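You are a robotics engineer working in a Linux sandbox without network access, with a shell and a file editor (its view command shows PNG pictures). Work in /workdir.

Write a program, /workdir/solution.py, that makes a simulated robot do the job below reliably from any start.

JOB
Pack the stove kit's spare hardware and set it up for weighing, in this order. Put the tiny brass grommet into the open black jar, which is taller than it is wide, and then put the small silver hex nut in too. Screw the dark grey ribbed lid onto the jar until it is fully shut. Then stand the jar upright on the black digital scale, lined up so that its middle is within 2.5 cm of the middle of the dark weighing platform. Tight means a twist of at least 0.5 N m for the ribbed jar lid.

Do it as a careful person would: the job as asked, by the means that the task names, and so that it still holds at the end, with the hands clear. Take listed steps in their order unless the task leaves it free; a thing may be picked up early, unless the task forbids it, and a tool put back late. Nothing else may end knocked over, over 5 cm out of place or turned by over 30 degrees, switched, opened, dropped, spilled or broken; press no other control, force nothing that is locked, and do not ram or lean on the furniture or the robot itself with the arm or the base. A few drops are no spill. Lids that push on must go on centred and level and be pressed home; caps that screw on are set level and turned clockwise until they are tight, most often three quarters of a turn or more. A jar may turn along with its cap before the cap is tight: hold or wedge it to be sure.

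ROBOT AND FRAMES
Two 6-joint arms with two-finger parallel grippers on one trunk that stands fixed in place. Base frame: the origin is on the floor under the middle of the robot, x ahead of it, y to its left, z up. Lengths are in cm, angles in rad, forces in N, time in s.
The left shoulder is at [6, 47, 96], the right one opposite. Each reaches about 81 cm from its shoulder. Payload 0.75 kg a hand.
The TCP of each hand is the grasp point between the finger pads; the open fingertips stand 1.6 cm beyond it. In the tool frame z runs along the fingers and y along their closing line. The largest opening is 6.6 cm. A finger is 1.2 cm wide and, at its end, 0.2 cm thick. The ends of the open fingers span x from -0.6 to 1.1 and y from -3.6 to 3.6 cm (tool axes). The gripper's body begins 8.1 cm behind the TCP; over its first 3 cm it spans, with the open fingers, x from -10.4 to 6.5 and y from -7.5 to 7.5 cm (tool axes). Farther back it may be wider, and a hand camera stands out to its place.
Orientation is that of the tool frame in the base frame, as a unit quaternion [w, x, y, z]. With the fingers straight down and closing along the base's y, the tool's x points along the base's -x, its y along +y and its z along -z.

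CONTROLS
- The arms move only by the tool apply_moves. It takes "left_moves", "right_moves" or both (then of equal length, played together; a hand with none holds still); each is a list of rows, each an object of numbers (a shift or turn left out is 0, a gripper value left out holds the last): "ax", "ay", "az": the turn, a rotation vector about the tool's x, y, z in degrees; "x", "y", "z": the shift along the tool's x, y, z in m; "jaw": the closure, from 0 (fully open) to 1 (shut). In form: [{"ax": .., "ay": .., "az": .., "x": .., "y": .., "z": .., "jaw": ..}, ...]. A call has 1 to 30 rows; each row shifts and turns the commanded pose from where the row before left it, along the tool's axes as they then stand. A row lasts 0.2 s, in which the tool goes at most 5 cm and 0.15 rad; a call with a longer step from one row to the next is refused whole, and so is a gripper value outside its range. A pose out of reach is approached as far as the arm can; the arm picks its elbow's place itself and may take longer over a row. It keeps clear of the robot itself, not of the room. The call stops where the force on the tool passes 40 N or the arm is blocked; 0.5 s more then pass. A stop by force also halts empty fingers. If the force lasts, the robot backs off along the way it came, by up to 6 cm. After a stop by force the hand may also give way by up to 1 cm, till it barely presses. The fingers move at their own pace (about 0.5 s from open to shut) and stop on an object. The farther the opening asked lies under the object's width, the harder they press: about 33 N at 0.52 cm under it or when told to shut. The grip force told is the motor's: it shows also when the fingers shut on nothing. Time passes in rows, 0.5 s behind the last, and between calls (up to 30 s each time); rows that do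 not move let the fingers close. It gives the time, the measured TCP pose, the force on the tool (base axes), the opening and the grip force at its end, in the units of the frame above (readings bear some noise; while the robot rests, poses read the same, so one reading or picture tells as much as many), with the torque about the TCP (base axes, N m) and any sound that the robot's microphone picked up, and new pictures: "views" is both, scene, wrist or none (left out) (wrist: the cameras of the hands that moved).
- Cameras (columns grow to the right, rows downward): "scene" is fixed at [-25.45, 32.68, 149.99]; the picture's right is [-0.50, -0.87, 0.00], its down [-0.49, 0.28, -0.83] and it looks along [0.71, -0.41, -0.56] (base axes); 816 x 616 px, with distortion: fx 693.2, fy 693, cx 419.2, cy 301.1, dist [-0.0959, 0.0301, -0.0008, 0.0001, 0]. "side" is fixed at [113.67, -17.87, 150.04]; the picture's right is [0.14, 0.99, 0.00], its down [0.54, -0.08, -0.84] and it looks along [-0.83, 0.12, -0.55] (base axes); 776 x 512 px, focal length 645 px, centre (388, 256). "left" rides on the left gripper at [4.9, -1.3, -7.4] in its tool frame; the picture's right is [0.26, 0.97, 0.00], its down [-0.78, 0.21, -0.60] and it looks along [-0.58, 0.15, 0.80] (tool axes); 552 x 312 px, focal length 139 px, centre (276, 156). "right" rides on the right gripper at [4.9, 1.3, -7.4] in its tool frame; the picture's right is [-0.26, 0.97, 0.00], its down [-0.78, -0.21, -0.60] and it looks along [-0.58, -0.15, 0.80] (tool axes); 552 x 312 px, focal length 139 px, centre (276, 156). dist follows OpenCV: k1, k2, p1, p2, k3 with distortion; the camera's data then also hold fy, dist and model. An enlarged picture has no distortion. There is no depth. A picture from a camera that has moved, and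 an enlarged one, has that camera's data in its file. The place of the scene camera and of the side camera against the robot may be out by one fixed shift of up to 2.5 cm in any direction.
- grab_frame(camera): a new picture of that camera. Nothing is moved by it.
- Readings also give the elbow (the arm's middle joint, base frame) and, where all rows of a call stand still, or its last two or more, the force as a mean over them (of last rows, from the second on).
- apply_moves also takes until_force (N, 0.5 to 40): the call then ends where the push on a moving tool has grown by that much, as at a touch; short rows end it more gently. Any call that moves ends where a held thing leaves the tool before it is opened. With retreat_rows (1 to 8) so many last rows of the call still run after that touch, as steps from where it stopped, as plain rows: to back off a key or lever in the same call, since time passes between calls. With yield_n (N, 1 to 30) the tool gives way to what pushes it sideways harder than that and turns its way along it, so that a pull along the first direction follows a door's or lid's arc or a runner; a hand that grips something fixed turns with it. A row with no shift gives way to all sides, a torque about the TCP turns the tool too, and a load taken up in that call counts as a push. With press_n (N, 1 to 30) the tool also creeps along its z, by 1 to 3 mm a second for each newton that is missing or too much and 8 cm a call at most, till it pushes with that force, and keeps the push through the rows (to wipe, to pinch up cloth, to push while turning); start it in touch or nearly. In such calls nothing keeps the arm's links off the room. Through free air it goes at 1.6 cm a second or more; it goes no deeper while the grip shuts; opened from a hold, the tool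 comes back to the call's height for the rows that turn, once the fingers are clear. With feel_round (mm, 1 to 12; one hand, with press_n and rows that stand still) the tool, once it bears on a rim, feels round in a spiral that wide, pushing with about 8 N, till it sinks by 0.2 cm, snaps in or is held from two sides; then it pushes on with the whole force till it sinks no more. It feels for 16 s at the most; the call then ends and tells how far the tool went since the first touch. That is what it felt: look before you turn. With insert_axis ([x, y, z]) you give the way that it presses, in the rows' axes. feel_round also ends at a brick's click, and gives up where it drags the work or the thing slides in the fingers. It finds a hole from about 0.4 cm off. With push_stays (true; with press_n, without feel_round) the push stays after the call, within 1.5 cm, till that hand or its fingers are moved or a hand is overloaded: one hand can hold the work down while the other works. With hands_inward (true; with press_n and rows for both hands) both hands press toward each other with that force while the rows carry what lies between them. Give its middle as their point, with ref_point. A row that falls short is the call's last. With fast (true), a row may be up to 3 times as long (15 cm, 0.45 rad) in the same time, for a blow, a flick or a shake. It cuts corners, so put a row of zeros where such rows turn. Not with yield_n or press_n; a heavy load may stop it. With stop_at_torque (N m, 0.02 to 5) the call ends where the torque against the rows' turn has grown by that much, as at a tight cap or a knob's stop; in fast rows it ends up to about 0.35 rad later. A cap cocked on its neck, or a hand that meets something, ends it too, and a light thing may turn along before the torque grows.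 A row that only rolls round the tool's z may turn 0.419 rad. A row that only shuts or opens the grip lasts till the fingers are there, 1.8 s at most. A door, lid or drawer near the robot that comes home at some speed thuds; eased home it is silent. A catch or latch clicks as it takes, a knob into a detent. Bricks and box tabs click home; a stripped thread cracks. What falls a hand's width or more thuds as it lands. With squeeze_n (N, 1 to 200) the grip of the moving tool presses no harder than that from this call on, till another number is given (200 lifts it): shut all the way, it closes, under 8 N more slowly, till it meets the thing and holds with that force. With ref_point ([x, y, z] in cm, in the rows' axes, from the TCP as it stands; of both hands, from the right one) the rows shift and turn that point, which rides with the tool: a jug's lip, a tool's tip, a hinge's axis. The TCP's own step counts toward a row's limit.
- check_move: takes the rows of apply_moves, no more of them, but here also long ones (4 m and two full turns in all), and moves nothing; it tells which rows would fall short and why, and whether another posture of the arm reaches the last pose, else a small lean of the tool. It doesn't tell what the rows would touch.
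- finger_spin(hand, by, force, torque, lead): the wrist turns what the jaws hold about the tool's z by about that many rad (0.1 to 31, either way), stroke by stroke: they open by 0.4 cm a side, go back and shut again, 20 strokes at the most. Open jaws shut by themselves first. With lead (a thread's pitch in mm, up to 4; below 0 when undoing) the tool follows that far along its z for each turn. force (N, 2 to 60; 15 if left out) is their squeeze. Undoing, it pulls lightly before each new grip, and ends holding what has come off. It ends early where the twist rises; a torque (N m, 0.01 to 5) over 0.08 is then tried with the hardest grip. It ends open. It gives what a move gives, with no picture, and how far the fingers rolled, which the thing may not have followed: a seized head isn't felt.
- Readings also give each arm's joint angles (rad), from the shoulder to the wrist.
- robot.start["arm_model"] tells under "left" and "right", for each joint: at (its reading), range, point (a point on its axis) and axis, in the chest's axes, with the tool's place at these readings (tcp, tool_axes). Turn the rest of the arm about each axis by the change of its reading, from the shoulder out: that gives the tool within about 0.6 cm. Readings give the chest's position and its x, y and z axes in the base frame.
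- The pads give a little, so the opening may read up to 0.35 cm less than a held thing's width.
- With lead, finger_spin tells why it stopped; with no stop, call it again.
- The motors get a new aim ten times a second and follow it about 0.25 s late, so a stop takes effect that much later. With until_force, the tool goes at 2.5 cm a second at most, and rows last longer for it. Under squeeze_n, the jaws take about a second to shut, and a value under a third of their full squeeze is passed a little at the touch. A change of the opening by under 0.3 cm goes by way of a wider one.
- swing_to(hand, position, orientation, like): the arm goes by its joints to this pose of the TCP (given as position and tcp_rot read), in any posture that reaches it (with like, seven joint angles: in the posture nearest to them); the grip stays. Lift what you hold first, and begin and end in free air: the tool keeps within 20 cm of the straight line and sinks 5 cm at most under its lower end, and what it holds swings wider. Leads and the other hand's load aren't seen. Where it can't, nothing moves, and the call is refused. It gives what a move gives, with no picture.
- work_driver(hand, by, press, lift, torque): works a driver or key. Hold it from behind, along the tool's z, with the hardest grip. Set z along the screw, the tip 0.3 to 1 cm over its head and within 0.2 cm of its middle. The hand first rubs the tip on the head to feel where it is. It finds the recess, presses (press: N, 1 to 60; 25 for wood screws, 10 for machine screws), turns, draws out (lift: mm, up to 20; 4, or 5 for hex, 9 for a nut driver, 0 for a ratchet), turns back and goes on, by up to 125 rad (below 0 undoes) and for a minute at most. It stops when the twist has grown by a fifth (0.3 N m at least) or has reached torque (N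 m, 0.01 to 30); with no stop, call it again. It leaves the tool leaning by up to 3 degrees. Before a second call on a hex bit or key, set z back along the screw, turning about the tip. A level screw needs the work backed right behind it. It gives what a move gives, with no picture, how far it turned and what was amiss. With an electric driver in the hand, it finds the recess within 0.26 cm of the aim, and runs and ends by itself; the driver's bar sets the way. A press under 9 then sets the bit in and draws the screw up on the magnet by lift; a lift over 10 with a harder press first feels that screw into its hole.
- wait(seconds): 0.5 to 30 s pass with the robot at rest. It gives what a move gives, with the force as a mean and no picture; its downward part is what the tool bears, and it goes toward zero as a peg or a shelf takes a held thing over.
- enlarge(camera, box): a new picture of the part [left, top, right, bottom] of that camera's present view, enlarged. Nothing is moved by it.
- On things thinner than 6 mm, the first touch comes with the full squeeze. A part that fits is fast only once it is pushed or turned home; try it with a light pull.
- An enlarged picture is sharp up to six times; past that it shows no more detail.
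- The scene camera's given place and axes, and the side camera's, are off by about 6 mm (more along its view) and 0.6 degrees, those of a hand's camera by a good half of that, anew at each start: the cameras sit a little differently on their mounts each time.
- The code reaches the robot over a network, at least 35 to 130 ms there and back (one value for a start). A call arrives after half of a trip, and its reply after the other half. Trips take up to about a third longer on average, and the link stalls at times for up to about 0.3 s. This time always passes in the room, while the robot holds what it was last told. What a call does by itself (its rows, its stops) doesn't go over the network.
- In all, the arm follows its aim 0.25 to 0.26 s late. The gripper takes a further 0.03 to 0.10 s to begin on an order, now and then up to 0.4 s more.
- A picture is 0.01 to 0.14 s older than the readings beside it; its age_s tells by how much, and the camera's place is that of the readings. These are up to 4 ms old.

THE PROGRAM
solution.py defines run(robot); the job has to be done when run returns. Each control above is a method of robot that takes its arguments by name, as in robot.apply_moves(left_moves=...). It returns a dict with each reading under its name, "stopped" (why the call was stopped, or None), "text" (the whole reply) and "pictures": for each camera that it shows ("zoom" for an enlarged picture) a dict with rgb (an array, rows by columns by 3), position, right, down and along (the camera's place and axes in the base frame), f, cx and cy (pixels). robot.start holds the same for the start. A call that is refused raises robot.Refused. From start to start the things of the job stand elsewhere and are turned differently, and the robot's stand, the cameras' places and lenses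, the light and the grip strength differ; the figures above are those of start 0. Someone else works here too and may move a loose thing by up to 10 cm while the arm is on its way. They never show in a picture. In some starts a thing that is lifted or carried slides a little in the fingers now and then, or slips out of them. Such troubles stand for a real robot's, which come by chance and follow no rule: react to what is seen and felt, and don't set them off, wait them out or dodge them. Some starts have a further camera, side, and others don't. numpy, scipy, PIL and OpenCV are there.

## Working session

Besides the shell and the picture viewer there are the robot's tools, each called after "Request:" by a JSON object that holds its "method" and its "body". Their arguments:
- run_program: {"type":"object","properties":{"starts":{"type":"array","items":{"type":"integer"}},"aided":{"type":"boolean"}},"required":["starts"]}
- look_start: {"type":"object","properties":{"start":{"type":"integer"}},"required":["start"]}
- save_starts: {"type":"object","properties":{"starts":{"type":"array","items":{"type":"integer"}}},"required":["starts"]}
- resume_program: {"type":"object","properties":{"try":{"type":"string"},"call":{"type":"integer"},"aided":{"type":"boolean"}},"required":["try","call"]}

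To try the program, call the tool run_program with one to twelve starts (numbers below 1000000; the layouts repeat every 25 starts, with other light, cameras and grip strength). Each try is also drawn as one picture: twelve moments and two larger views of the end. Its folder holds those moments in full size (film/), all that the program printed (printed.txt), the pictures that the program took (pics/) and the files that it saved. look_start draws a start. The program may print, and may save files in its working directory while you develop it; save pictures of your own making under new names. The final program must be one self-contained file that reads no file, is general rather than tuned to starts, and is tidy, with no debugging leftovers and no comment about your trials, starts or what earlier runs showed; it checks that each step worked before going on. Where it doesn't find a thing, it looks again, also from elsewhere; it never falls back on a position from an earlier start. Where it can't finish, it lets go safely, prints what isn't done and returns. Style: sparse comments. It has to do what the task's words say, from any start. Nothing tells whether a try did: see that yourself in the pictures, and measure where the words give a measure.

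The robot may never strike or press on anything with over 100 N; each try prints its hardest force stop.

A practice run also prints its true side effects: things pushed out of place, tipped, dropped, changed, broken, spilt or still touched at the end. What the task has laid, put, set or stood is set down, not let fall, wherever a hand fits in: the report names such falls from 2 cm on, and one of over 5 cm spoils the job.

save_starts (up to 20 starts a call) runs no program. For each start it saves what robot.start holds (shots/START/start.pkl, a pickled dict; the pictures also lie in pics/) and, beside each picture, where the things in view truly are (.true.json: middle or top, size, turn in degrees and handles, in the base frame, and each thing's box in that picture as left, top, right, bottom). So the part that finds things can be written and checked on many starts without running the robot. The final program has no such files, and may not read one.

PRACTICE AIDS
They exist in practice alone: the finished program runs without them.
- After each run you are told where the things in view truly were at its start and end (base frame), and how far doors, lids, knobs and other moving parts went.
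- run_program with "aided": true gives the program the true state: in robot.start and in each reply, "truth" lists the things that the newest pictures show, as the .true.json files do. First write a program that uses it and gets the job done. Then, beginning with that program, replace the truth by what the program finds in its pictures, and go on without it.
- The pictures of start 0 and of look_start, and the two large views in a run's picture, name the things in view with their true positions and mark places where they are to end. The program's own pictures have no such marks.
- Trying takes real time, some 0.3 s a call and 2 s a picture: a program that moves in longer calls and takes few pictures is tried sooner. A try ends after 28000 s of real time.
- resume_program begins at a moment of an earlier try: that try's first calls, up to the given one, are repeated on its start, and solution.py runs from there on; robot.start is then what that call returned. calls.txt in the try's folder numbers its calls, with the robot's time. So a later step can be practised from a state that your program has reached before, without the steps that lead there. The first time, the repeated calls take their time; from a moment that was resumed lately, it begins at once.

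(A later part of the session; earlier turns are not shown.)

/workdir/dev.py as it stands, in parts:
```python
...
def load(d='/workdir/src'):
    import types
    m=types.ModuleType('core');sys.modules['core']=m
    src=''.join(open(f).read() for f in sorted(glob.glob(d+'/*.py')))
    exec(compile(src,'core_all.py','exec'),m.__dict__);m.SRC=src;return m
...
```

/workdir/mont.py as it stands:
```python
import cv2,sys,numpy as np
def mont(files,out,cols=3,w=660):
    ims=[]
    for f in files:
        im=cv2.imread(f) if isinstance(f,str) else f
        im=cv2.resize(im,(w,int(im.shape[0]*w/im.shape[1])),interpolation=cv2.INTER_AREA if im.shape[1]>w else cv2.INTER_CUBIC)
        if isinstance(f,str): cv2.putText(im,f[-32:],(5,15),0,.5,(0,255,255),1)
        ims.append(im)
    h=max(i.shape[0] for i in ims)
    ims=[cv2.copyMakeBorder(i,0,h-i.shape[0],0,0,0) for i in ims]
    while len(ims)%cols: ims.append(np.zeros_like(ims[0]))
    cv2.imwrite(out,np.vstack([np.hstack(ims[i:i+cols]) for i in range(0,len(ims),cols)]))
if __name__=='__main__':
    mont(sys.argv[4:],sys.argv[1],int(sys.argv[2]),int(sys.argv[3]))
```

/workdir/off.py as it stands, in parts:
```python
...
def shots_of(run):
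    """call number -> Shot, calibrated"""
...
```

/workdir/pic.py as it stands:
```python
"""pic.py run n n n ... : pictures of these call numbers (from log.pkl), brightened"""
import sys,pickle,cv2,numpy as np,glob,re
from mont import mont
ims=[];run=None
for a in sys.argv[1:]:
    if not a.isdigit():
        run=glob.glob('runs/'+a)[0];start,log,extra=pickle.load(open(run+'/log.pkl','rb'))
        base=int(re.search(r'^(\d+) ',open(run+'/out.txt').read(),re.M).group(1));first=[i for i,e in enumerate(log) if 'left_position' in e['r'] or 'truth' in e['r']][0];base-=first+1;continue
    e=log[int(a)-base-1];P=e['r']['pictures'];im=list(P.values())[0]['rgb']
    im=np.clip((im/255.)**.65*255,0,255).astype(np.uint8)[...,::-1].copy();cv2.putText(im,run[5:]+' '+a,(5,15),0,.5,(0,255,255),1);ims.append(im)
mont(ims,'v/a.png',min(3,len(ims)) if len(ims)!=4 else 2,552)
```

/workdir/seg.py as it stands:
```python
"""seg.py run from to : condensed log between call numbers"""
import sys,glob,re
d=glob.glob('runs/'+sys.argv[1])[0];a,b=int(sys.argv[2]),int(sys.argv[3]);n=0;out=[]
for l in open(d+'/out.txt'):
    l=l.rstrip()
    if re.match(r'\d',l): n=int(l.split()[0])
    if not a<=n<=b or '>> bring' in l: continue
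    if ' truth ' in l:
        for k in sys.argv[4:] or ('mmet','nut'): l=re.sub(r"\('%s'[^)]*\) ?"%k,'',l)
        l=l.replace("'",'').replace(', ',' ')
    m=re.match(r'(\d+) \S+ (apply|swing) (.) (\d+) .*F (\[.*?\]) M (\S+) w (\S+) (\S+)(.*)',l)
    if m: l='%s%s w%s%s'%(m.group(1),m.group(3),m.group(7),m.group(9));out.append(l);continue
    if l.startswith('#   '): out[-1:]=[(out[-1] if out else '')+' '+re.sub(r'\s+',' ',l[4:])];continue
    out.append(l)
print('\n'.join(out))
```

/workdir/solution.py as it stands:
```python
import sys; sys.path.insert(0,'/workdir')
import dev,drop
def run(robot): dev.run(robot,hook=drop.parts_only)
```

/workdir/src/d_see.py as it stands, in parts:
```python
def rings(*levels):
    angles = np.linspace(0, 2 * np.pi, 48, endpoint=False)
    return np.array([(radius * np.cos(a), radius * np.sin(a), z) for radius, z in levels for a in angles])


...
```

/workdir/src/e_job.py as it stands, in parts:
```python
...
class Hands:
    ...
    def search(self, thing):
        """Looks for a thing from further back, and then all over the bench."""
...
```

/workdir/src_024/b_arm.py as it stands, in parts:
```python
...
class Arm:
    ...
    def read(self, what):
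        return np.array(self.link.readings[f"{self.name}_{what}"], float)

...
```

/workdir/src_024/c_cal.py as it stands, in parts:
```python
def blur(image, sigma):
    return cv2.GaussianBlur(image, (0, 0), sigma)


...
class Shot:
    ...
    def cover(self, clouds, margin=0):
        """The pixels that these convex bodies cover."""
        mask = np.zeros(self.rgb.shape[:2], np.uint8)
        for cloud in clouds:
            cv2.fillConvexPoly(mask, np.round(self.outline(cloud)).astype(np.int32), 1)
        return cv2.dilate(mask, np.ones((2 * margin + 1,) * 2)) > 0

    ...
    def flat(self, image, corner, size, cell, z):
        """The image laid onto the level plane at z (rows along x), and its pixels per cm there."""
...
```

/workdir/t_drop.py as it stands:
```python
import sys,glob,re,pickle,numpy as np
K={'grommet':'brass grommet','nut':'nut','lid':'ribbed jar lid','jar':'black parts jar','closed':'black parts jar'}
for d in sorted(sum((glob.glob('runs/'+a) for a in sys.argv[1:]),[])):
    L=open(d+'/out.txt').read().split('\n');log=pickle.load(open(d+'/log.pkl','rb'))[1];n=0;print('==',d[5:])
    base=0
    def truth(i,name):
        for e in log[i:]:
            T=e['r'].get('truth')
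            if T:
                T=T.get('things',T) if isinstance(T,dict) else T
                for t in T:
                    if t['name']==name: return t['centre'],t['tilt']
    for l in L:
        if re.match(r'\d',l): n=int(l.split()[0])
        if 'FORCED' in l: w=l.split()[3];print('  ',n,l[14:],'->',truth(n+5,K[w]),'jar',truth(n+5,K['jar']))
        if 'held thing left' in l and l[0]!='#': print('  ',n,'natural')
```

Request:
{"method": "run_program", "body": {"starts": [213,215,217,220,222,223,224,225,226,227], "aided": true}}

```text
start 213: the program ran to its end; ended at 441 s after 280 calls; force stops 0; side effects: none; picture: runs/026_start213/film.png
truly, at the start (base frame, cm): brass grommet middle [29.4, 14.4, 86.4], turned -30.0 degrees; black parts jar middle [36.5, 19.3, 89.8], turned -3.0 degrees; nut middle [26.8, 17.9, 86.4], turned -34.0 degrees; scale platform top [62.2, 14.0, 87.8], turned -90.0 degrees; shallow black cup middle [52.8, 31.6, 87.1], turned -90.0 degrees; scale power button middle [54.2, 18.3, 87.6], slid to -0.0 (shut 0.0, open 0.2); sponge middle [54.0, -31.5, 87.6]; aluminium pot middle [61.1, 31.3, 89.1], turned -90.0 degrees; ribbed jar lid middle [43.0, 3.0, 86.8], turned -90.0 degrees; aluminium heat sheet middle [59.4, 38.0, 86.1], turned -90.0 degrees; scale tare button middle [54.2, 9.7, 87.6], slid to -0.0 (shut 0.0, open 0.2); black digital scale middle [60.0, 14.0, 86.9], turned -90.0 degrees; small mesh pot stand middle [63.9, 41.8, 88.0], turned -62.0 degrees
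truly, at the end (base frame, cm): brass grommet middle [62.4, 12.8, 88.6], turned 9.0 degrees; black parts jar middle [62.0, 14.2, 91.6], turned 8.0 degrees; nut middle [61.5, 14.5, 88.6], turned -126.0 degrees; scale platform top [62.2, 14.0, 87.8], turned -90.0 degrees; shallow black cup middle [52.8, 31.6, 87.1], turned -90.0 degrees; sponge middle [54.0, -31.5, 87.6]; teaspoon middle [50.5, -15.0, 86.7], turned -87.0 degrees; scale power button middle [54.2, 18.3, 87.6], slid to -0.0 (shut 0.0, open 0.2); aluminium heat sheet middle [59.4, 38.0, 86.1], turned -90.0 degrees; aluminium pot middle [61.1, 31.3, 89.1], turned -90.0 degrees; small mesh pot stand middle [63.9, 41.8, 88.0], turned -62.0 degrees; ribbed jar lid middle [62.0, 14.2, 94.9], turned 31.0 degrees; scale tare button middle [54.2, 9.7, 87.6], slid to -0.0 (shut 0.0, open 0.2)
truly, parts that move: scale power button slides from 0 (shut) to 2 (open) mm: -0 at the start, -0 to -0 on the way, -0 at the end; scale tare button slides from 0 (shut) to 2 (open) mm: -0 at the start, -0 to -0 on the way, -0 at the end; thermometer power button slides from 0 (shut) to 2 (open) mm: -0 at the start, -0 to -0 on the way, -0 at the end; thermometer unit button slides from 0 (shut) to 2 (open) mm: -0 at the start, -0 to -0 on the way, -0 at the end; kit bin lid turns from 0 (shut) to 110 (open) degrees: -0 at the start, -0 to -0 on the way, -0 at the end
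Trouble: forced drop.
Trouble: forced drop.
The job is done.

start 215: the program ran to its end; ended at 482 s after 328 calls; force stops 0; side effects: none; picture: runs/026_start215/film.png
truly, at the start (base frame, cm): brass grommet middle [27.6, -11.9, 86.4], turned -42.0 degrees; black parts jar middle [41.7, -10.6, 89.8], turned -172.0 degrees; nut middle [25.3, -16.0, 86.4], turned -51.0 degrees; scale platform top [62.2, -16.0, 87.8], turned -90.0 degrees; lighter trigger middle [51.7, 54.0, 88.1], slid to -0.0 (shut 0.0, open 0.3); teaspoon middle [50.5, -45.0, 86.7], turned -87.0 degrees; green long lighter middle [51.9, 51.3, 87.0], turned -86.0 degrees; ribbed jar lid middle [43.0, -27.0, 86.8], turned -90.0 degrees; enamel mug middle [60.0, -42.0, 90.0], turned -120.0 degrees; stopwatch start button middle [61.7, 54.2, 87.8], slid to -0.0 (shut 0.0, open 0.2); stopwatch reset button middle [62.2, 56.5, 87.8], slid to -0.0 (shut 0.0, open 0.2); sponge middle [54.0, -61.5, 87.6]; square mesh trivet middle [59.5, 34.5, 86.1], turned -82.0 degrees; grey stopwatch middle [63.5, 55.0, 86.8], turned -102.0 degrees; aluminium pot lid middle [64.5, 45.5, 87.0], turned -90.0 degrees; scale tare button middle [54.2, -20.3, 87.6], slid to -0.0 (shut 0.0, open 0.2)
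truly, at the end (base frame, cm): brass grommet middle [62.4, -16.0, 88.6], turned -71.0 degrees; black parts jar middle [62.2, -16.0, 91.6], turned 171.0 degrees; nut middle [61.3, -16.9, 89.0], turned -27.0 degrees; scale platform top [62.2, -16.0, 87.8], turned -90.0 degrees; teaspoon middle [50.5, -45.0, 86.7], turned -87.0 degrees; lighter trigger middle [51.7, 54.0, 88.1], slid to -0.0 (shut 0.0, open 0.3); scale tare button middle [54.2, -20.3, 87.6], slid to -0.0 (shut 0.0, open 0.2); green long lighter middle [51.9, 51.3, 87.0], turned -86.0 degrees; enamel mug middle [60.0, -42.0, 90.0], turned -120.0 degrees; square mesh trivet middle [59.5, 34.5, 86.1], turned -82.0 degrees; scale power button middle [54.2, -11.7, 87.6], slid to -0.0 (shut 0.0, open 0.2); ribbed jar lid middle [62.2, -16.0, 94.9], turned 10.0 degrees; sponge middle [54.0, -61.5, 87.6]; white bottle cap middle [64.0, -29.5, 86.7], turned -90.0 degrees; black digital scale middle [60.0, -16.0, 86.9], turned -90.0 degrees
truly, parts that move: lighter trigger slides from 0 (shut) to 3 (open) mm: -0 at the start, -0 to -0 on the way, -0 at the end; stopwatch start button slides from 0 (shut) to 2 (open) mm: -0 at the start, -0 to -0 on the way, -0 at the end; stopwatch reset button slides from 0 (shut) to 2 (open) mm: -0 at the start, -0 to -0 on the way, -0 at the end; scale tare button slides from 0 (shut) to 2 (open) mm: -0 at the start, -0 to -0 on the way, -0 at the end; scale power button slides from 0 (shut) to 2 (open) mm: -0 at the start, -0 to -0 on the way, -0 at the end; thermometer power button slides from 0 (shut) to 2 (open) mm: -0 at the start, -0 to -0 on the way, -0 at the end; thermometer unit button slides from 0 (shut) to 2 (open) mm: -0 at the start, -0 to -0 on the way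, -0 at the end; kit bin lid turns from 0 (shut) to 110 (open) degrees: -0 at the start, -0 to -0 on the way, -0 at the end
Trouble: forced drop.
Trouble: forced drop.
Trouble: the nut isn't where it was.
The job is done.

start 217: the program ran to its end; ended at 456 s after 299 calls; force stops 0; side effects: none; picture: runs/026_start217/film.png
truly, at the start (base frame, cm): brass grommet middle [42.7, 29.1, 86.4], turned 143.0 degrees; black parts jar middle [35.5, 18.9, 89.8], turned -72.0 degrees; nut middle [28.8, 15.0, 86.4], turned 141.0 degrees; scale platform top [67.2, 19.0, 87.8], turned -90.0 degrees; shallow black cup middle [57.8, 36.6, 87.1], turned -90.0 degrees; aluminium heat sheet middle [64.4, 43.0, 86.1], turned -90.0 degrees; aluminium pot middle [66.1, 36.3, 89.1], turned -90.0 degrees; scale power button middle [59.2, 23.3, 87.6], slid to -0.0 (shut 0.0, open 0.2); small mesh pot stand middle [68.9, 46.8, 88.0], turned -62.0 degrees; scale tare button middle [59.2, 14.7, 87.6], slid to -0.0 (shut 0.0, open 0.2); ribbed jar lid middle [48.0, 8.0, 86.8], turned -90.0 degrees; black digital scale middle [65.0, 19.0, 86.9], turned -90.0 degrees
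truly, at the end (base frame, cm): brass grommet middle [68.6, 18.8, 88.6], turned 153.0 degrees; black parts jar middle [66.9, 19.4, 91.6], turned -41.0 degrees; nut middle [67.4, 19.7, 88.6], turned -5.0 degrees; scale platform top [67.2, 19.0, 87.8], turned -90.0 degrees; shallow black cup middle [57.8, 36.6, 87.1], turned -90.0 degrees; sponge middle [59.0, -26.5, 87.6]; scale power button middle [59.2, 23.3, 87.6], slid to -0.0 (shut 0.0, open 0.2)
truly, parts that move: scale power button slides from 0 (shut) to 2 (open) mm: -0 at the start, -0 to -0 on the way, -0 at the end; scale tare button slides from 0 (shut) to 2 (open) mm: -0 at the start, -0 to -0 on the way, -0 at the end; thermometer power button slides from 0 (shut) to 2 (open) mm: -0 at the start, -0 to -0 on the way, -0 at the end; thermometer unit button slides from 0 (shut) to 2 (open) mm: -0 at the start, -0 to -0 on the way, -0 at the end; kit bin lid turns from 0 (shut) to 110 (open) degrees: -0 at the start, -0 to -0 on the way, -0 at the end
Trouble: forced drop.
Trouble: forced drop.
The job is done.

start 220: the program ran to its end; ended at 477 s after 326 calls; force stops 0; side effects: none; picture: runs/026_start220/film.png
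truly, at the start (base frame, cm): brass grommet middle [45.3, 26.1, 86.4], turned 170.0 degrees; black parts jar middle [44.7, 7.5, 89.8], turned -148.0 degrees; nut middle [33.7, -1.9, 86.4], turned -142.0 degrees; scale platform top [62.2, 9.0, 87.8], turned -90.0 degrees; ribbed jar lid middle [43.0, -2.0, 86.8], turned -90.0 degrees; scale tare button middle [54.2, 4.7, 87.6], slid to -0.0 (shut 0.0, open 0.2); scale power button middle [54.2, 13.3, 87.6], slid to -0.0 (shut 0.0, open 0.2); teaspoon middle [50.5, -20.0, 86.7], turned -87.0 degrees; shallow black cup middle [52.8, 26.6, 87.1], turned -90.0 degrees; enamel mug middle [60.0, -17.0, 90.0], turned -120.0 degrees; black digital scale middle [60.0, 9.0, 86.9], turned -90.0 degrees; white bottle cap middle [64.0, -4.5, 86.7], turned -90.0 degrees; aluminium pot middle [61.1, 26.3, 89.1], turned -90.0 degrees
truly, at the end (base frame, cm): brass grommet middle [62.7, 8.3, 88.6], turned 134.0 degrees; black parts jar middle [62.3, 9.4, 91.6], turned -136.0 degrees; nut middle [61.6, 10.5, 88.6], turned -63.0 degrees; scale platform top [62.2, 9.0, 87.8], turned -90.0 degrees; sponge middle [54.0, -36.5, 87.6]; shallow black cup middle [52.8, 26.6, 87.1], turned -90.0 degrees; teaspoon middle [50.5, -20.0, 86.7], turned -87.0 degrees; aluminium heat sheet middle [59.4, 33.0, 86.1], turned -90.0 degrees; aluminium pot middle [61.1, 26.3, 89.1], turned -90.0 degrees; scale power button middle [54.2, 13.3, 87.6], slid to -0.0 (shut 0.0, open 0.2); small mesh pot stand middle [63.9, 36.8, 88.0], turned -62.0 degrees
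truly, parts that move: scale tare button slides from 0 (shut) to 2 (open) mm: -0 at the start, -0 to -0 on the way, -0 at the end; scale power button slides from 0 (shut) to 2 (open) mm: -0 at the start, -0 to -0 on the way, -0 at the end; thermometer power button slides from 0 (shut) to 2 (open) mm: -0 at the start, -0 to -0 on the way, -0 at the end; thermometer unit button slides from 0 (shut) to 2 (open) mm: -0 at the start, -0 to -0 on the way, -0 at the end; kit bin lid turns from 0 (shut) to 110 (open) degrees: -0 at the start, -0 to -0 on the way, -0 at the end
Trouble: forced drop.
Trouble: the nut isn't under the hand.
Trouble: forced drop.
The job is done.

start 222: the program ran to its end; ended at 405 s after 264 calls; force stops 0; side effects: none; picture: runs/026_start222/film.png
truly, at the start (base frame, cm): brass grommet middle [43.2, 27.0, 86.4], turned 43.0 degrees; black parts jar middle [32.0, 17.9, 89.8], turned 21.0 degrees; nut middle [26.0, 13.6, 86.4], turned -9.0 degrees; scale platform top [62.2, 14.0, 87.8], turned -90.0 degrees; shallow black cup middle [52.8, 31.6, 87.1], turned -90.0 degrees; scale power button middle [54.2, 18.3, 87.6], slid to -0.0 (shut 0.0, open 0.2); aluminium pot middle [61.1, 31.3, 89.1], turned -90.0 degrees; aluminium heat sheet middle [59.4, 38.0, 86.1], turned -90.0 degrees; small mesh pot stand middle [63.9, 41.8, 88.0], turned -62.0 degrees; scale tare button middle [54.2, 9.7, 87.6], slid to -0.0 (shut 0.0, open 0.2); sponge middle [54.0, -31.5, 87.6]; ribbed jar lid middle [43.0, 3.0, 86.8], turned -90.0 degrees; black digital scale middle [60.0, 14.0, 86.9], turned -90.0 degrees; thermometer probe middle [75.6, 27.2, 98.1], turned -90.0 degrees; clear water bottle middle [75.2, 27.9, 95.8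], turned -90.0 degrees
truly, at the end (base frame, cm): brass grommet middle [62.7, 14.8, 88.6], turned 41.0 degrees; black parts jar middle [62.0, 14.7, 91.6], turned 40.0 degrees; nut middle [61.6, 14.8, 89.0], turned -86.0 degrees; scale platform top [62.2, 14.0, 87.8], turned -90.0 degrees; shallow black cup middle [52.8, 31.6, 87.1], turned -90.0 degrees; sponge middle [54.0, -31.5, 87.6]; teaspoon middle [50.5, -15.0, 86.7], turned -87.0 degrees; scale power button middle [54.2, 18.3, 87.6], slid to -0.0 (shut 0.0, open 0.2); aluminium heat sheet middle [59.4, 38.0, 86.1], turned -90.0 degrees; aluminium pot middle [61.1, 31.3, 89.1], turned -90.0 degrees; ribbed jar lid middle [62.0, 14.7, 94.9], turned 29.0 degrees; small mesh pot stand middle [63.9, 41.8, 88.0], turned -62.0 degrees; scale tare button middle [54.2, 9.7, 87.6], slid to -0.0 (shut 0.0, open 0.2)
truly, parts that move: scale power button slides from 0 (shut) to 2 (open) mm: -0 at the start, -0 to -0 on the way, -0 at the end; scale tare button slides from 0 (shut) to 2 (open) mm: -0 at the start, -0 to -0 on the way, -0 at the end; thermometer power button slides from 0 (shut) to 2 (open) mm: -0 at the start, -0 to -0 on the way, -0 at the end; thermometer unit button slides from 0 (shut) to 2 (open) mm: -0 at the start, -0 to -0 on the way, -0 at the end; kit bin lid turns from 0 (shut) to 110 (open) degrees: -0 at the start, -0 to -0 on the way, -0 at the end
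Trouble: forced drop.
Trouble: forced drop.
The job is done.

start 223: the program ran to its end; ended at 543 s after 366 calls; force stops 0; side effects: none; picture: runs/026_start223/film.png
truly, at the start (base frame, cm): brass grommet middle [44.2, 11.1, 86.4], turned 126.0 degrees; black parts jar middle [43.0, 19.0, 89.8], turned -71.0 degrees; nut middle [35.0, 13.5, 86.4], turned 101.0 degrees; scale platform top [62.2, 14.0, 87.8], turned -90.0 degrees; ribbed jar lid middle [43.0, 3.0, 86.8], turned -90.0 degrees; scale power button middle [54.2, 18.3, 87.6], slid to -0.0 (shut 0.0, open 0.2); shallow black cup middle [52.8, 31.6, 87.1], turned -90.0 degrees; scale tare button middle [54.2, 9.7, 87.6], slid to -0.0 (shut 0.0, open 0.2); sponge middle [54.0, -31.5, 87.6]; black digital scale middle [60.0, 14.0, 86.9], turned -90.0 degrees; aluminium pot middle [61.1, 31.3, 89.1], turned -90.0 degrees; aluminium heat sheet middle [59.4, 38.0, 86.1], turned -90.0 degrees
truly, at the end (base frame, cm): brass grommet middle [60.7, 13.3, 88.7], turned 80.0 degrees; black parts jar middle [62.2, 14.4, 91.6], turned -68.0 degrees; nut middle [43.0, 19.8, 86.4], turned 143.0 degrees; scale platform top [62.2, 14.0, 87.8], turned -90.0 degrees; sponge middle [54.0, -31.5, 87.6]; shallow black cup middle [52.8, 31.6, 87.1], turned -90.0 degrees; teaspoon middle [50.5, -15.0, 86.7], turned -87.0 degrees; scale power button middle [54.2, 18.3, 87.6], slid to -0.0 (shut 0.0, open 0.2); aluminium heat sheet middle [59.4, 38.0, 86.1], turned -90.0 degrees; aluminium pot middle [61.1, 31.3, 89.1], turned -90.0 degrees; small mesh pot stand middle [63.9, 41.8, 88.0], turned -62.0 degrees; scale tare button middle [54.2, 9.7, 87.6], slid to -0.0 (shut 0.0, open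 0.2); ribbed jar lid middle [62.2, 14.4, 94.9], turned 25.0 degrees
truly, parts that move: scale power button slides from 0 (shut) to 2 (open) mm: -0 at the start, -0 to -0 on the way, -0 at the end; scale tare button slides from 0 (shut) to 2 (open) mm: -0 at the start, -0 to -0 on the way, -0 at the end; thermometer power button slides from 0 (shut) to 2 (open) mm: -0 at the start, -0 to -0 on the way, -0 at the end; thermometer unit button slides from 0 (shut) to 2 (open) mm: -0 at the start, -0 to -0 on the way, -0 at the end; kit bin lid turns from 0 (shut) to 110 (open) degrees: -0 at the start, -0 to -0 on the way, -0 at the end
Trouble: a move of the left arm ended early (stopped in row 8 (left hand): the held thing left the tool; the commanded pose is now the measured one).
Trouble: the grommet isn't where it was.
Trouble: forced drop.
The job is done.

start 224: the program ran to its end; ended at 536 s after 350 calls; force stops 0; side effects: none; picture: runs/026_start224/film.png
truly, at the start (base frame, cm): brass grommet middle [39.7, 32.2, 86.4], turned 102.0 degrees; black parts jar middle [35.0, 20.0, 89.8], turned 26.0 degrees; nut middle [27.6, 18.3, 86.4], turned 143.0 degrees; scale platform top [62.2, 14.0, 87.8], turned -90.0 degrees; shallow black cup middle [52.8, 31.6, 87.1], turned -90.0 degrees; aluminium heat sheet middle [59.4, 38.0, 86.1], turned -90.0 degrees; aluminium pot middle [61.1, 31.3, 89.1], turned -90.0 degrees; small mesh pot stand middle [63.9, 41.8, 88.0], turned -62.0 degrees; sponge middle [54.0, -31.5, 87.6]; scale power button middle [54.2, 18.3, 87.6], slid to -0.0 (shut 0.0, open 0.2); square mesh trivet middle [59.5, 64.5, 86.1], turned -82.0 degrees
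truly, at the end (base frame, cm): brass grommet middle [61.3, 14.6, 88.6], turned 133.0 degrees; black parts jar middle [61.9, 14.2, 91.6], turned 40.0 degrees; nut middle [62.3, 14.2, 89.0], turned 121.0 degrees; scale platform top [62.2, 14.0, 87.8], turned -90.0 degrees; sponge middle [54.0, -31.5, 87.6]; shallow black cup middle [52.8, 31.6, 87.1], turned -90.0 degrees; teaspoon middle [50.5, -15.0, 86.7], turned -87.0 degrees; scale power button middle [54.2, 18.3, 87.6], slid to -0.0 (shut 0.0, open 0.2); aluminium heat sheet middle [59.4, 38.0, 86.1], turned -90.0 degrees; aluminium pot middle [61.1, 31.3, 89.1], turned -90.0 degrees; small mesh pot stand middle [63.9, 41.8, 88.0], turned -62.0 degrees; ribbed jar lid middle [61.9, 14.2, 94.9], turned 30.0 degrees; scale tare button middle [54.2, 9.7, 87.6], slid to -0.0 (shut 0.0, open 0.2)
truly, parts that move: scale power button slides from 0 (shut) to 2 (open) mm: -0 at the start, -0 to -0 on the way, -0 at the end; scale tare button slides from 0 (shut) to 2 (open) mm: -0 at the start, -0 to -0 on the way, -0 at the end; thermometer power button slides from 0 (shut) to 2 (open) mm: -0 at the start, -0 to -0 on the way, -0 at the end; thermometer unit button slides from 0 (shut) to 2 (open) mm: -0 at the start, -0 to -0 on the way, -0 at the end; kit bin lid turns from 0 (shut) to 110 (open) degrees: -0 at the start, -0 to -0 on the way, -0 at the end
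Trouble: forced drop.
Trouble: forced drop.
The job is done.

start 225: the program ran to its end; ended at 458 s after 306 calls; force stops 0; side effects: none; picture: runs/026_start225/film.png
truly, at the start (base frame, cm): brass grommet middle [42.5, 33.2, 86.4], turned 156.0 degrees; black parts jar middle [34.4, 13.9, 89.8], turned 111.0 degrees; nut middle [34.9, 3.6, 86.4], turned 108.0 degrees; scale platform top [62.2, 14.0, 87.8], turned -90.0 degrees; ribbed jar lid middle [43.0, 3.0, 86.8], turned -90.0 degrees; scale power button middle [54.2, 18.3, 87.6], slid to -0.0 (shut 0.0, open 0.2); shallow black cup middle [52.8, 31.6, 87.1], turned -90.0 degrees; scale tare button middle [54.2, 9.7, 87.6], slid to -0.0 (shut 0.0, open 0.2); sponge middle [54.0, -31.5, 87.6]; aluminium pot middle [61.1, 31.3, 89.1], turned -90.0 degrees; black digital scale middle [60.0, 14.0, 86.9], turned -90.0 degrees; aluminium heat sheet middle [59.4, 38.0, 86.1], turned -90.0 degrees
truly, at the end (base frame, cm): brass grommet middle [62.1, 12.4, 88.6], turned -94.0 degrees; black parts jar middle [62.3, 14.1, 91.6], turned 129.0 degrees; nut middle [62.3, 14.2, 88.6], turned 122.0 degrees; scale platform top [62.2, 14.0, 87.8], turned -90.0 degrees; shallow black cup middle [52.9, 31.6, 87.1], turned -90.0 degrees; sponge middle [54.0, -31.5, 87.6]; teaspoon middle [50.5, -15.0, 86.7], turned -87.0 degrees; scale power button middle [54.2, 18.3, 87.6], slid to -0.0 (shut 0.0, open 0.2); aluminium heat sheet middle [59.5, 37.9, 86.1], turned -90.0 degrees; aluminium pot middle [61.2, 31.3, 89.1], turned -90.0 degrees; small mesh pot stand middle [64.0, 41.8, 88.0], turned -62.0 degrees; scale tare button middle [54.2, 9.7, 87.6], slid to -0.0 (shut 0.0, open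 0.2)
truly, parts that move: scale power button slides from 0 (shut) to 2 (open) mm: -0 at the start, -0 to -0 on the way, -0 at the end; scale tare button slides from 0 (shut) to 2 (open) mm: -0 at the start, -0 to -0 on the way, -0 at the end; thermometer power button slides from 0 (shut) to 2 (open) mm: -0 at the start, -0 to -0 on the way, -0 at the end; thermometer unit button slides from 0 (shut) to 2 (open) mm: -0 at the start, -0 to -0 on the way, -0 at the end; kit bin lid turns from 0 (shut) to 110 (open) degrees: -0 at the start, -0 to -0 on the way, -0 at the end
Trouble: a move of the left arm ended early (stopped in row 6 (left hand): the held thing left the tool; the commanded pose is now the measured one).
Trouble: forced drop.
Trouble: a move of the left arm ended early (stopped in row 4 (left hand): the held thing left the tool; the commanded pose is now the measured one).
Trouble: forced drop.
The job is done.

start 226: the program ran to its end; ended at 465 s after 311 calls; force stops 0; side effects: none; picture: runs/026_start226/film.png
truly, at the start (base frame, cm): brass grommet middle [37.1, 25.9, 86.4], turned -154.0 degrees; black parts jar middle [33.3, 11.6, 89.8], turned 14.0 degrees; nut middle [26.0, 7.6, 86.4], turned 92.0 degrees; scale platform top [62.2, 19.0, 87.8], turned -90.0 degrees; scale power button middle [54.2, 23.3, 87.6], slid to -0.0 (shut 0.0, open 0.2); shallow black cup middle [52.8, 36.6, 87.1], turned -90.0 degrees; ribbed jar lid middle [43.0, 8.0, 86.8], turned -90.0 degrees; scale tare button middle [54.2, 14.7, 87.6], slid to -0.0 (shut 0.0, open 0.2); aluminium pot middle [61.1, 36.3, 89.1], turned -90.0 degrees; black digital scale middle [60.0, 19.0, 86.9], turned -90.0 degrees; aluminium heat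 sheet middle [59.4, 43.0, 86.1], turned -90.0 degrees; small mesh pot stand middle [63.9, 46.8, 88.0], turned -62.0 degrees; thermometer probe middle [75.6, 32.2, 98.1], turned -90.0 degrees; sponge middle [54.0, -26.5, 87.6]; clear water bottle middle [75.2, 32.9, 95.8], turned -90.0 degrees; braided probe lead middle [76.3, 31.2, 93.7]
truly, at the end (base frame, cm): brass grommet middle [63.2, 18.7, 88.6], turned 166.0 degrees; black parts jar middle [62.2, 19.0, 91.6], turned 42.0 degrees; nut middle [61.8, 18.9, 89.0], turned 50.0 degrees; scale platform top [62.2, 19.0, 87.8], turned -90.0 degrees; shallow black cup middle [52.8, 36.6, 87.1], turned -90.0 degrees; sponge middle [54.0, -26.5, 87.6]; scale power button middle [54.2, 23.3, 87.6], slid to -0.0 (shut 0.0, open 0.2); aluminium heat sheet middle [59.4, 43.0, 86.1], turned -90.0 degrees; aluminium pot middle [61.1, 36.3, 89.1], turned -90.0 degrees; teaspoon middle [50.5, -10.0, 86.7], turned -87.0 degrees; scale tare button middle [54.2, 14.7, 87.6], slid to -0.0 (shut 0.0, open 0.2); ribbed jar lid middle [62.2, 19.0, 94.9], turned 31.0 degrees; black digital scale middle [60.0, 19.0, 86.9], turned -90.0 degrees
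truly, parts that move: scale power button slides from 0 (shut) to 2 (open) mm: -0 at the start, -0 to -0 on the way, -0 at the end; scale tare button slides from 0 (shut) to 2 (open) mm: -0 at the start, -0 to -0 on the way, -0 at the end; thermometer power button slides from 0 (shut) to 2 (open) mm: -0 at the start, -0 to -0 on the way, -0 at the end; thermometer unit button slides from 0 (shut) to 2 (open) mm: -0 at the start, -0 to -0 on the way, -0 at the end; kit bin lid turns from 0 (shut) to 110 (open) degrees: -0 at the start, -0 to -0 on the way, -0 at the end
Trouble: forced drop.
Trouble: forced drop.
The job is done.

start 227: the program ran to its end; ended at 478 s after 315 calls; force stops 0; side effects: none; picture: runs/026_start227/film.png
truly, at the start (base frame, cm): brass grommet middle [29.7, 29.5, 86.4], turned 166.0 degrees; black parts jar middle [33.0, 12.0, 89.8], turned -57.0 degrees; nut middle [34.6, 3.8, 86.4], turned -155.0 degrees; scale platform top [62.2, 14.0, 87.8], turned -90.0 degrees; ribbed jar lid middle [43.0, 3.0, 86.8], turned -90.0 degrees; shallow black cup middle [52.8, 31.6, 87.1], turned -90.0 degrees; scale power button middle [54.2, 18.3, 87.6], slid to -0.0 (shut 0.0, open 0.2); teaspoon middle [50.5, -15.0, 86.7], turned -87.0 degrees; scale tare button middle [54.2, 9.7, 87.6], slid to -0.0 (shut 0.0, open 0.2); aluminium pot middle [61.1, 31.3, 89.1], turned -90.0 degrees; aluminium heat sheet middle [59.4, 37.9, 86.1], turned -90.0 degrees; black digital scale middle [60.0, 14.0, 86.9], turned -90.0 degrees; enamel mug middle [60.0, -12.0, 90.0], turned -120.0 degrees; small mesh pot stand middle [63.9, 41.8, 88.0], turned -62.0 degrees; thermometer probe middle [75.6, 27.2, 98.1], turned -90.0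 degrees; white bottle cap middle [64.0, 0.5, 86.7], turned -90.0 degrees
truly, at the end (base frame, cm): brass grommet middle [61.2, 12.9, 88.6], turned -66.0 degrees; black parts jar middle [62.3, 14.2, 91.6], turned -42.0 degrees; nut middle [62.3, 14.4, 88.6], turned -156.0 degrees; scale platform top [62.2, 14.0, 87.8], turned -90.0 degrees; sponge middle [54.0, -31.5, 87.6]; shallow black cup middle [52.8, 31.6, 87.1], turned -90.0 degrees; teaspoon middle [50.5, -15.0, 86.7], turned -87.0 degrees; scale power button middle [54.2, 18.3, 87.6], slid to -0.0 (shut 0.0, open 0.2); aluminium heat sheet middle [59.4, 37.9, 86.1], turned -90.0 degrees; aluminium pot middle [61.1, 31.3, 89.1], turned -90.0 degrees; scale tare button middle [54.2, 9.7, 87.6], slid to -0.0 (shut 0.0, open 0.2); small mesh pot stand middle [63.9, 41.8, 88.0], turned -62.0 degrees
truly, parts that move: scale power button slides from 0 (shut) to 2 (open) mm: -0 at the start, -0 to -0 on the way, -0 at the end; scale tare button slides from 0 (shut) to 2 (open) mm: -0 at the start, -0 to -0 on the way, -0 at the end; thermometer power button slides from 0 (shut) to 2 (open) mm: -0 at the start, -0 to -0 on the way, -0 at the end; thermometer unit button slides from 0 (shut) to 2 (open) mm: -0 at the start, -0 to -0 on the way, -0 at the end; kit bin lid turns from 0 (shut) to 110 (open) degrees: -0 at the start, -0 to -0 on the way, -0 at the end
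Trouble: forced drop.
Trouble: forced drop.
The job is done.
```

```bash
cd /workdir && python3 t_drop.py '026*' | cut -c1-200; grep -n "FORCED\|PRINT\|CHECKPOINT" runs/026_start223/out.txt | cut -c1-150
```

```text
== 026_start213
   60 grommet row 4 of 6 [28.88 14.64 97.37] -> ([29.3, 14.5, 86.4], 0) jar ([36.5, 19.3, 89.8], 0)
   111 nut row 2 of 9 [37.12 18.51 96.28] -> ([36.0, 20.0, 86.8], 0) jar ([36.4, 19.6, 89.8], 0)
== 026_start215
   60 grommet row 3 of 6 [ 26.9  -12.34  96.7 ] -> ([29.5, -14.1, 86.4], 0) jar ([41.7, -10.6, 89.8], 0)
   120 nut row 10 of 12 [42.04 -9.26 96.59] -> ([41.0, 0.7, 86.4], 180) jar ([41.7, -10.6, 89.8], 0)
== 026_start217
   61 grommet row 3 of 10 [39.82 19.85 97.07] -> ([39.6, 19.4, 86.4], 0) jar ([32.5, 9.7, 89.8], 0)
   121 nut row 5 of 6 [29.2  15.48 97.26] -> ([28.8, 15.3, 86.4], 0) jar ([32.6, 9.7, 89.8], 0)
== 026_start220
   61 grommet row 8 of 12 [46.88  5.39 97.67] -> ([48.8, 5.6, 86.4], 180) jar ([44.7, 7.5, 89.8], 0)
   158 nut row 4 of 6 [36.94  3.97 96.99] -> ([36.9, 3.6, 86.4], 0) jar ([41.1, 10.7, 89.8], 0)
== 026_start222
   60 grommet row 5 of 6 [42.53 27.39 97.34] -> ([43.1, 27.0, 86.4], 0) jar ([32.0, 17.9, 89.8], 0)
   113 nut row 8 of 9 [31.5  18.05 94.35] -> ([31.4, 18.0, 87.2], 39) jar ([32.0, 17.9, 89.8], 0)
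== 026_start223
   63 natural
   189 nut row 11 of 12 [43.17 19.85 96.52] -> ([43.0, 19.8, 86.4], 0) jar ([39.8, 22.4, 89.8], 0)
== 026_start224
   61 grommet row 3 of 11 [38.47 23.15 97.11] -> ([38.6, 23.3, 86.4], 0) jar ([35.0, 20.0, 89.8], 0)
   140 nut row 5 of 10 [37.96 10.76 97.17] -> ([38.2, 11.0, 86.4], 0) jar ([35.3, 14.1, 89.8], 0)
== 026_start225
   63 natural
   81 grommet row 2 of 5 [47.33 42.64 86.98] -> ([47.0, 42.8, 86.4], 8) jar ([34.4, 13.9, 89.8], 0)
   104 natural
   127 nut row 3 of 6 [35.23  3.51 96.53] -> ([35.1, 3.6, 86.4], 0) jar ([34.4, 13.9, 89.8], 0)
== 026_start226
   61 grommet row 6 of 12 [35.94  8.32 97.29] -> ([35.9, 8.3, 86.4], 0) jar ([33.3, 11.6, 89.8], 0)
   140 nut row 3 of 6 [26.09  7.81 97.5 ] -> ([26.0, 7.7, 86.4], 0) jar ([31.2, 16.3, 89.8], 0)
== 026_start227
   61 grommet row 5 of 13 [34.38 14.89 96.93] -> ([34.3, 17.4, 86.4], 180) jar ([33.0, 12.0, 89.8], 0)
   144 nut row 3 of 16 [33.87  4.1  97.07] -> ([33.5, 4.0, 86.4], 0) jar ([28.8, 8.3, 89.8], 0)
67:# CHECKPOINT 1 call 46 time 64.7
105:# PRINT Trouble: a move of the left arm ended early (stopped in row 8 (left hand): the held thing left the tool; the commanded pose is now the mea
242:# PRINT Trouble: the grommet isn't where it was.
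370:# CHECKPOINT 2 call 175 time 253.1
403:# FORCED DROP nut row 11 of 12 [43.17 19.85 96.52]
407:# PRINT Trouble: forced drop.
422:# CHECKPOINT 3 call 199 time 282.9
545:# CHECKPOINT 4 call 258 time 359.5
682:# CHECKPOINT 5 call 330 time 482.7
759:# CHECKPOINT 6 call 365 time 537.5
763:# PRINT The job is done.
```

```bash
cd /workdir && python3 seg.py 026_start223 186 200 xxx | cut -c1-220; python3 pic.py 026_start223 175 195 196 197 198 199
```

```text
186l w1.59
187l w1.59 miss [ 0.02 -0.05 0.06] 0.005 h 2.563 q5 1.148
# >> into_jar left
# >> over_jar left 5
188l w1.59 miss [ 0.14 -0.11 0.11] 0.002 h 12.891 q5 1.45
189l w1.59
# FORCED DROP nut row 11 of 12 [43.17 19.85 96.52]
190l w2.16 !! heard: thud
191l w0.0
192l w0.0
# PRINT Trouble: forced drop.
# >> recover
193l w0.61
194l w0.61 miss [-0. -0.05 0.12] 0.002 h 12.877 q5 1.492
# >> put_in nut
# >> sees_in_jar left nut
# >> over_jar left 8
195l w0.61 miss [ 0.01 -0.09 0.02] 0.003 h 15.581 q5 1.576
196 truth (mmet [38.3 21.2 86.9] 79.0 103) ( jar [39.8 22.4 89.8] -69.0 0) (nut [43.0 19.8 86.4] 143.0 0) ( lid [43.0 3.0 86.8] -90.0 0)
# cand lid [42.8  3.2] 0.86 [ 50.  -17.8] 0.26
# cand jar [39.8 22.2] 0.84 [67.8 44.2] 0.25
# trace 197 [ 0.133  0.08  -0.061] 1.0
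198 truth (mmet [38.3 21.2 86.9] 79.0 103) ( jar [39.8 22.4 89.8] -69.0 0) (nut [43.0 19.8 86.4] 143.0 0) ( lid [43.0 3.0 86.8] -90.0 0)
# CHECKPOINT 3 call 199 time 282.9
# >> set_lid
# >> pick left jar
200l w6.59Traceback (most recent call last):
  File "/workdir/pic.py", line 9, in <module>
    e=log[int(a)-base-1];P=e['r']['pictures'];im=list(P.values())[0]['rgb']
                                                 ~~~~~~~~~~~~~~~~^^^
IndexError: list index out of range
```

View /workdir/v/a.png

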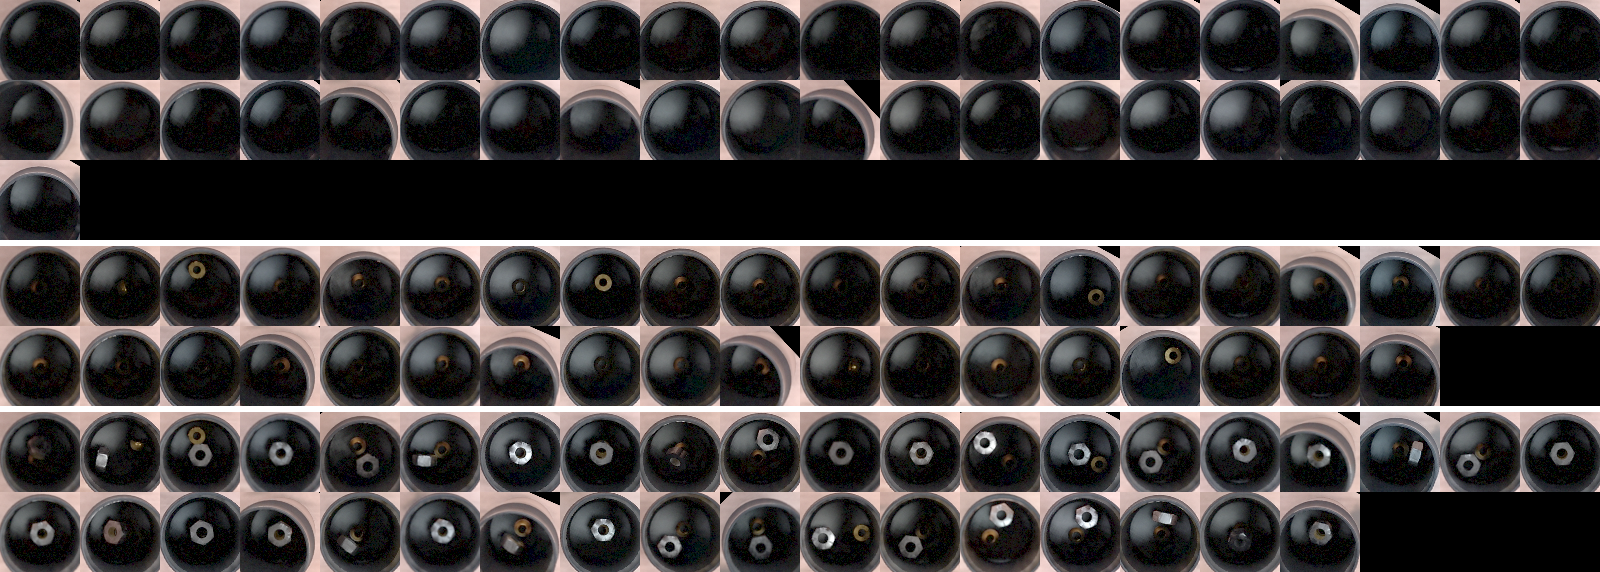

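```bash
cd /workdir && python3 pic.py 026_start223 175 198 199
```

```text
(no output)
```

View /workdir/v/a.png

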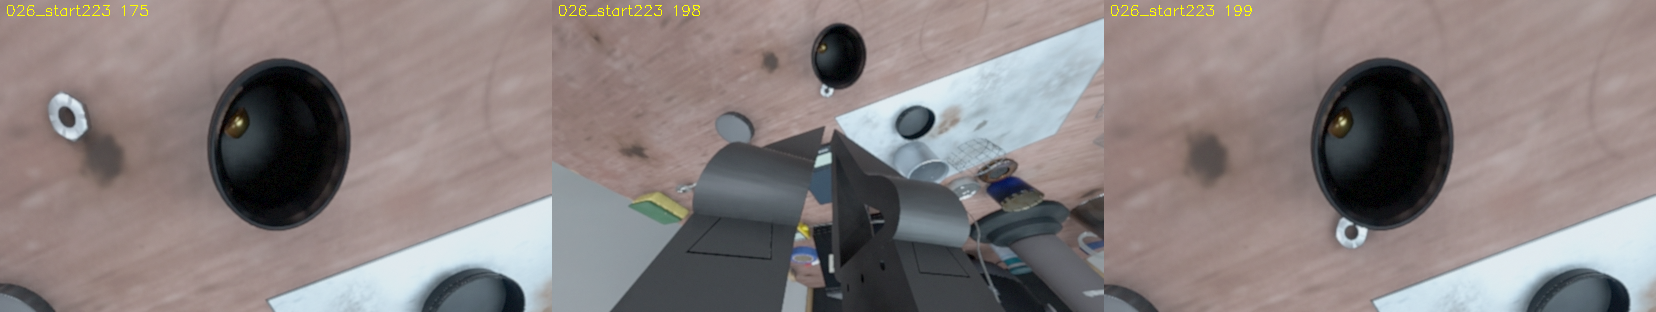

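```bash
cd /workdir && cat > t_floor.py <<'E'
import off,glob,re,pickle,numpy as np,cv2,sys
from core import *
out=[]
for d in sorted(sum((glob.glob('runs/'+a) for a in sys.argv[1:]),[])):
    try: job,S=off.shots_of(d[5:])
    except Exception as e: print(d,e);continue
    L=open(d+'/out.txt').read().split('\n');mode=None;T={}
    for l in L:
        if ' truth ' in l:
            T={k.strip():np.array(eval(c)) for k,c in re.findall(r"\('([^']*)', (\[.*?\])",l)}
        if l.startswith('# >>'): mode=l.split()[4] if 'over_jar' in l else None
        if l.startswith('# >> take') and ' lid ' in l: break
        if l.startswith('# cand jar') and mode: p=np.r_[[float(v) for v in re.search(r'\[(.*?)\]',l).group(1).split()],job.bench]
        if l.startswith('# trace') and mode and float(l.split()[-1])>.55 and 'jar' in T:
            n=int(l.split()[2]);v=[float(x) for x in re.search(r'\[(.*?)\]',l).group(1).split()]
            if gap(p,T['jar'])>1: continue
            s=S[n];s.arm=None
            inn=[k in T and gap(T[k],T['jar'])<2.5 and T[k][2]<90 for k in('mmet','nut')]
            out.append((d[5:],inn,mode,n,p+[v[0],v[1],0],s))
print(len(out));pickle.dump(out,open('v/floor.pkl','wb'))
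E
python3 t_floor.py '021*' '023*' '024*' '025*' '026*'; cat > t_floor3.py <<'E'
import off,pickle,numpy as np,cv2
from core import *
O=pickle.load(open('v/floor.pkl','rb'))
def feat(s,p,mix,s1,s2,rank):
    image=np.dstack([s.rgb@mix,s.cover([p+rings((2,7.6))])]).astype(np.float32)
    floor,_=s.flat(image,p[:2]-3,(61,61),0.1,p[2]+0.9)
    g=cv2.morphologyEx(blur(floor[...,0],s1),cv2.MORPH_TOPHAT,np.ones((s2,s2)))
    inside=(floor[...,1]>.9)&(np.hypot(*np.mgrid[-30:31,-30:31])<21)
    return np.sort((g*inside).ravel())[-rank]
for k,mix,s1,s2,rank in ((1,(-.33,0,1),.8,5,1),(1,(-.33,0,1),.8,5,25),(1,(-.33,0,1),.8,7,25),(1,(-.33,0,1),.8,7,40),(1,(-.33,0,1),.8,9,40),(1,(0,0,1),.8,7,40),(1,(-.6,0,1.3),.8,7,30),(0,(1,0,-1),.8,5,1),(0,(1,0,-1),.8,5,10),(0,(1,0,-1),.8,5,25)):
    v=[(feat(s,p,mix,s1,s2,rank),inn,mode,d,n) for d,inn,mode,n,p,s in O]
    neg=sorted([(round(float(x[0]),1),x[3][:3]+x[3][9:]) for x in v if not x[1][k] and (k or not x[1][1])])[::-1];pos=np.sort([x[0] for x in v if x[1][k] and x[2]=='8' and (k or not x[1][1])])
    print(k,mix,s1,s2,rank,'neg',len(neg),neg[:4],'pos',len(pos),np.round(pos[[0,1,2,3,4,6,9,len(pos)//2]],1))
E
python3 t_floor3.py
```

```text
206
1 (-0.33, 0, 1) 0.8 5 1 neg 160 [(36.4, '026223'), (36.0, '026223'), (17.2, '026220'), (15.3, '026220')] pos 46 [ 3.9  7.5  7.8  8.9  9.7 12.5 13.  23.8]
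1 (-0.33, 0, 1) 0.8 5 25 neg 160 [(6.2, '025215'), (5.6, '026220'), (5.1, '026225'), (5.0, '026220')] pos 46 [ 2.2  3.2  3.3  4.1  4.3  5.1  6.4 13.1]
1 (-0.33, 0, 1) 0.8 7 25 neg 160 [(11.8, '026220'), (11.4, '026220'), (8.4, '026225'), (8.2, '026225')] pos 46 [ 3.7  4.6  5.   5.7  8.4 11.  13.2 21.3]
1 (-0.33, 0, 1) 0.8 7 40 neg 160 [(9.3, '026220'), (9.1, '026220'), (7.8, '026225'), (7.5, '026225')] pos 46 [ 2.9  3.6  3.9  4.5  6.2  8.9 10.5 20.2]
1 (-0.33, 0, 1) 0.8 9 40 neg 160 [(14.2, '026220'), (13.9, '026220'), (11.9, '026223'), (10.8, '026223')] pos 46 [ 5.1  5.8  5.9  6.   9.4  9.9 16.7 26.5]
1 (0, 0, 1) 0.8 7 40 neg 160 [(14.7, '025215'), (13.0, '02151'), (12.8, '02151'), (11.3, '026220')] pos 46 [ 5.3  5.7  6.2  8.9  9.7 14.5 15.1 29.4]
1 (-0.6, 0, 1.3) 0.8 7 30 neg 160 [(12.0, '026220'), (11.8, '026220'), (8.9, '026225'), (8.6, '026223')] pos 46 [ 3.1  4.5  4.5  4.7  7.2 10.1 13.4 22.2]
0 (1, 0, -1) 0.8 5 1 neg 58 [(1.7, '026220'), (1.6, '024200'), (1.3, '026226'), (1.3, '026224')] pos 52 [ 1.   1.7  1.8  1.9  2.4  3.3  5.2 14.7]
0 (1, 0, -1) 0.8 5 10 neg 58 [(1.2, '026220'), (1.1, '026217'), (1.0, '026226'), (1.0, '024200')] pos 52 [0.7 0.9 1.  1.2 1.3 2.  3.4 9.7]
0 (1, 0, -1) 0.8 5 25 neg 58 [(0.9, '026220'), (0.9, '026217'), (0.8, '026227'), (0.8, '026227')] pos 52 [0.6 0.7 0.8 0.9 0.9 1.3 1.8 6. ]
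```

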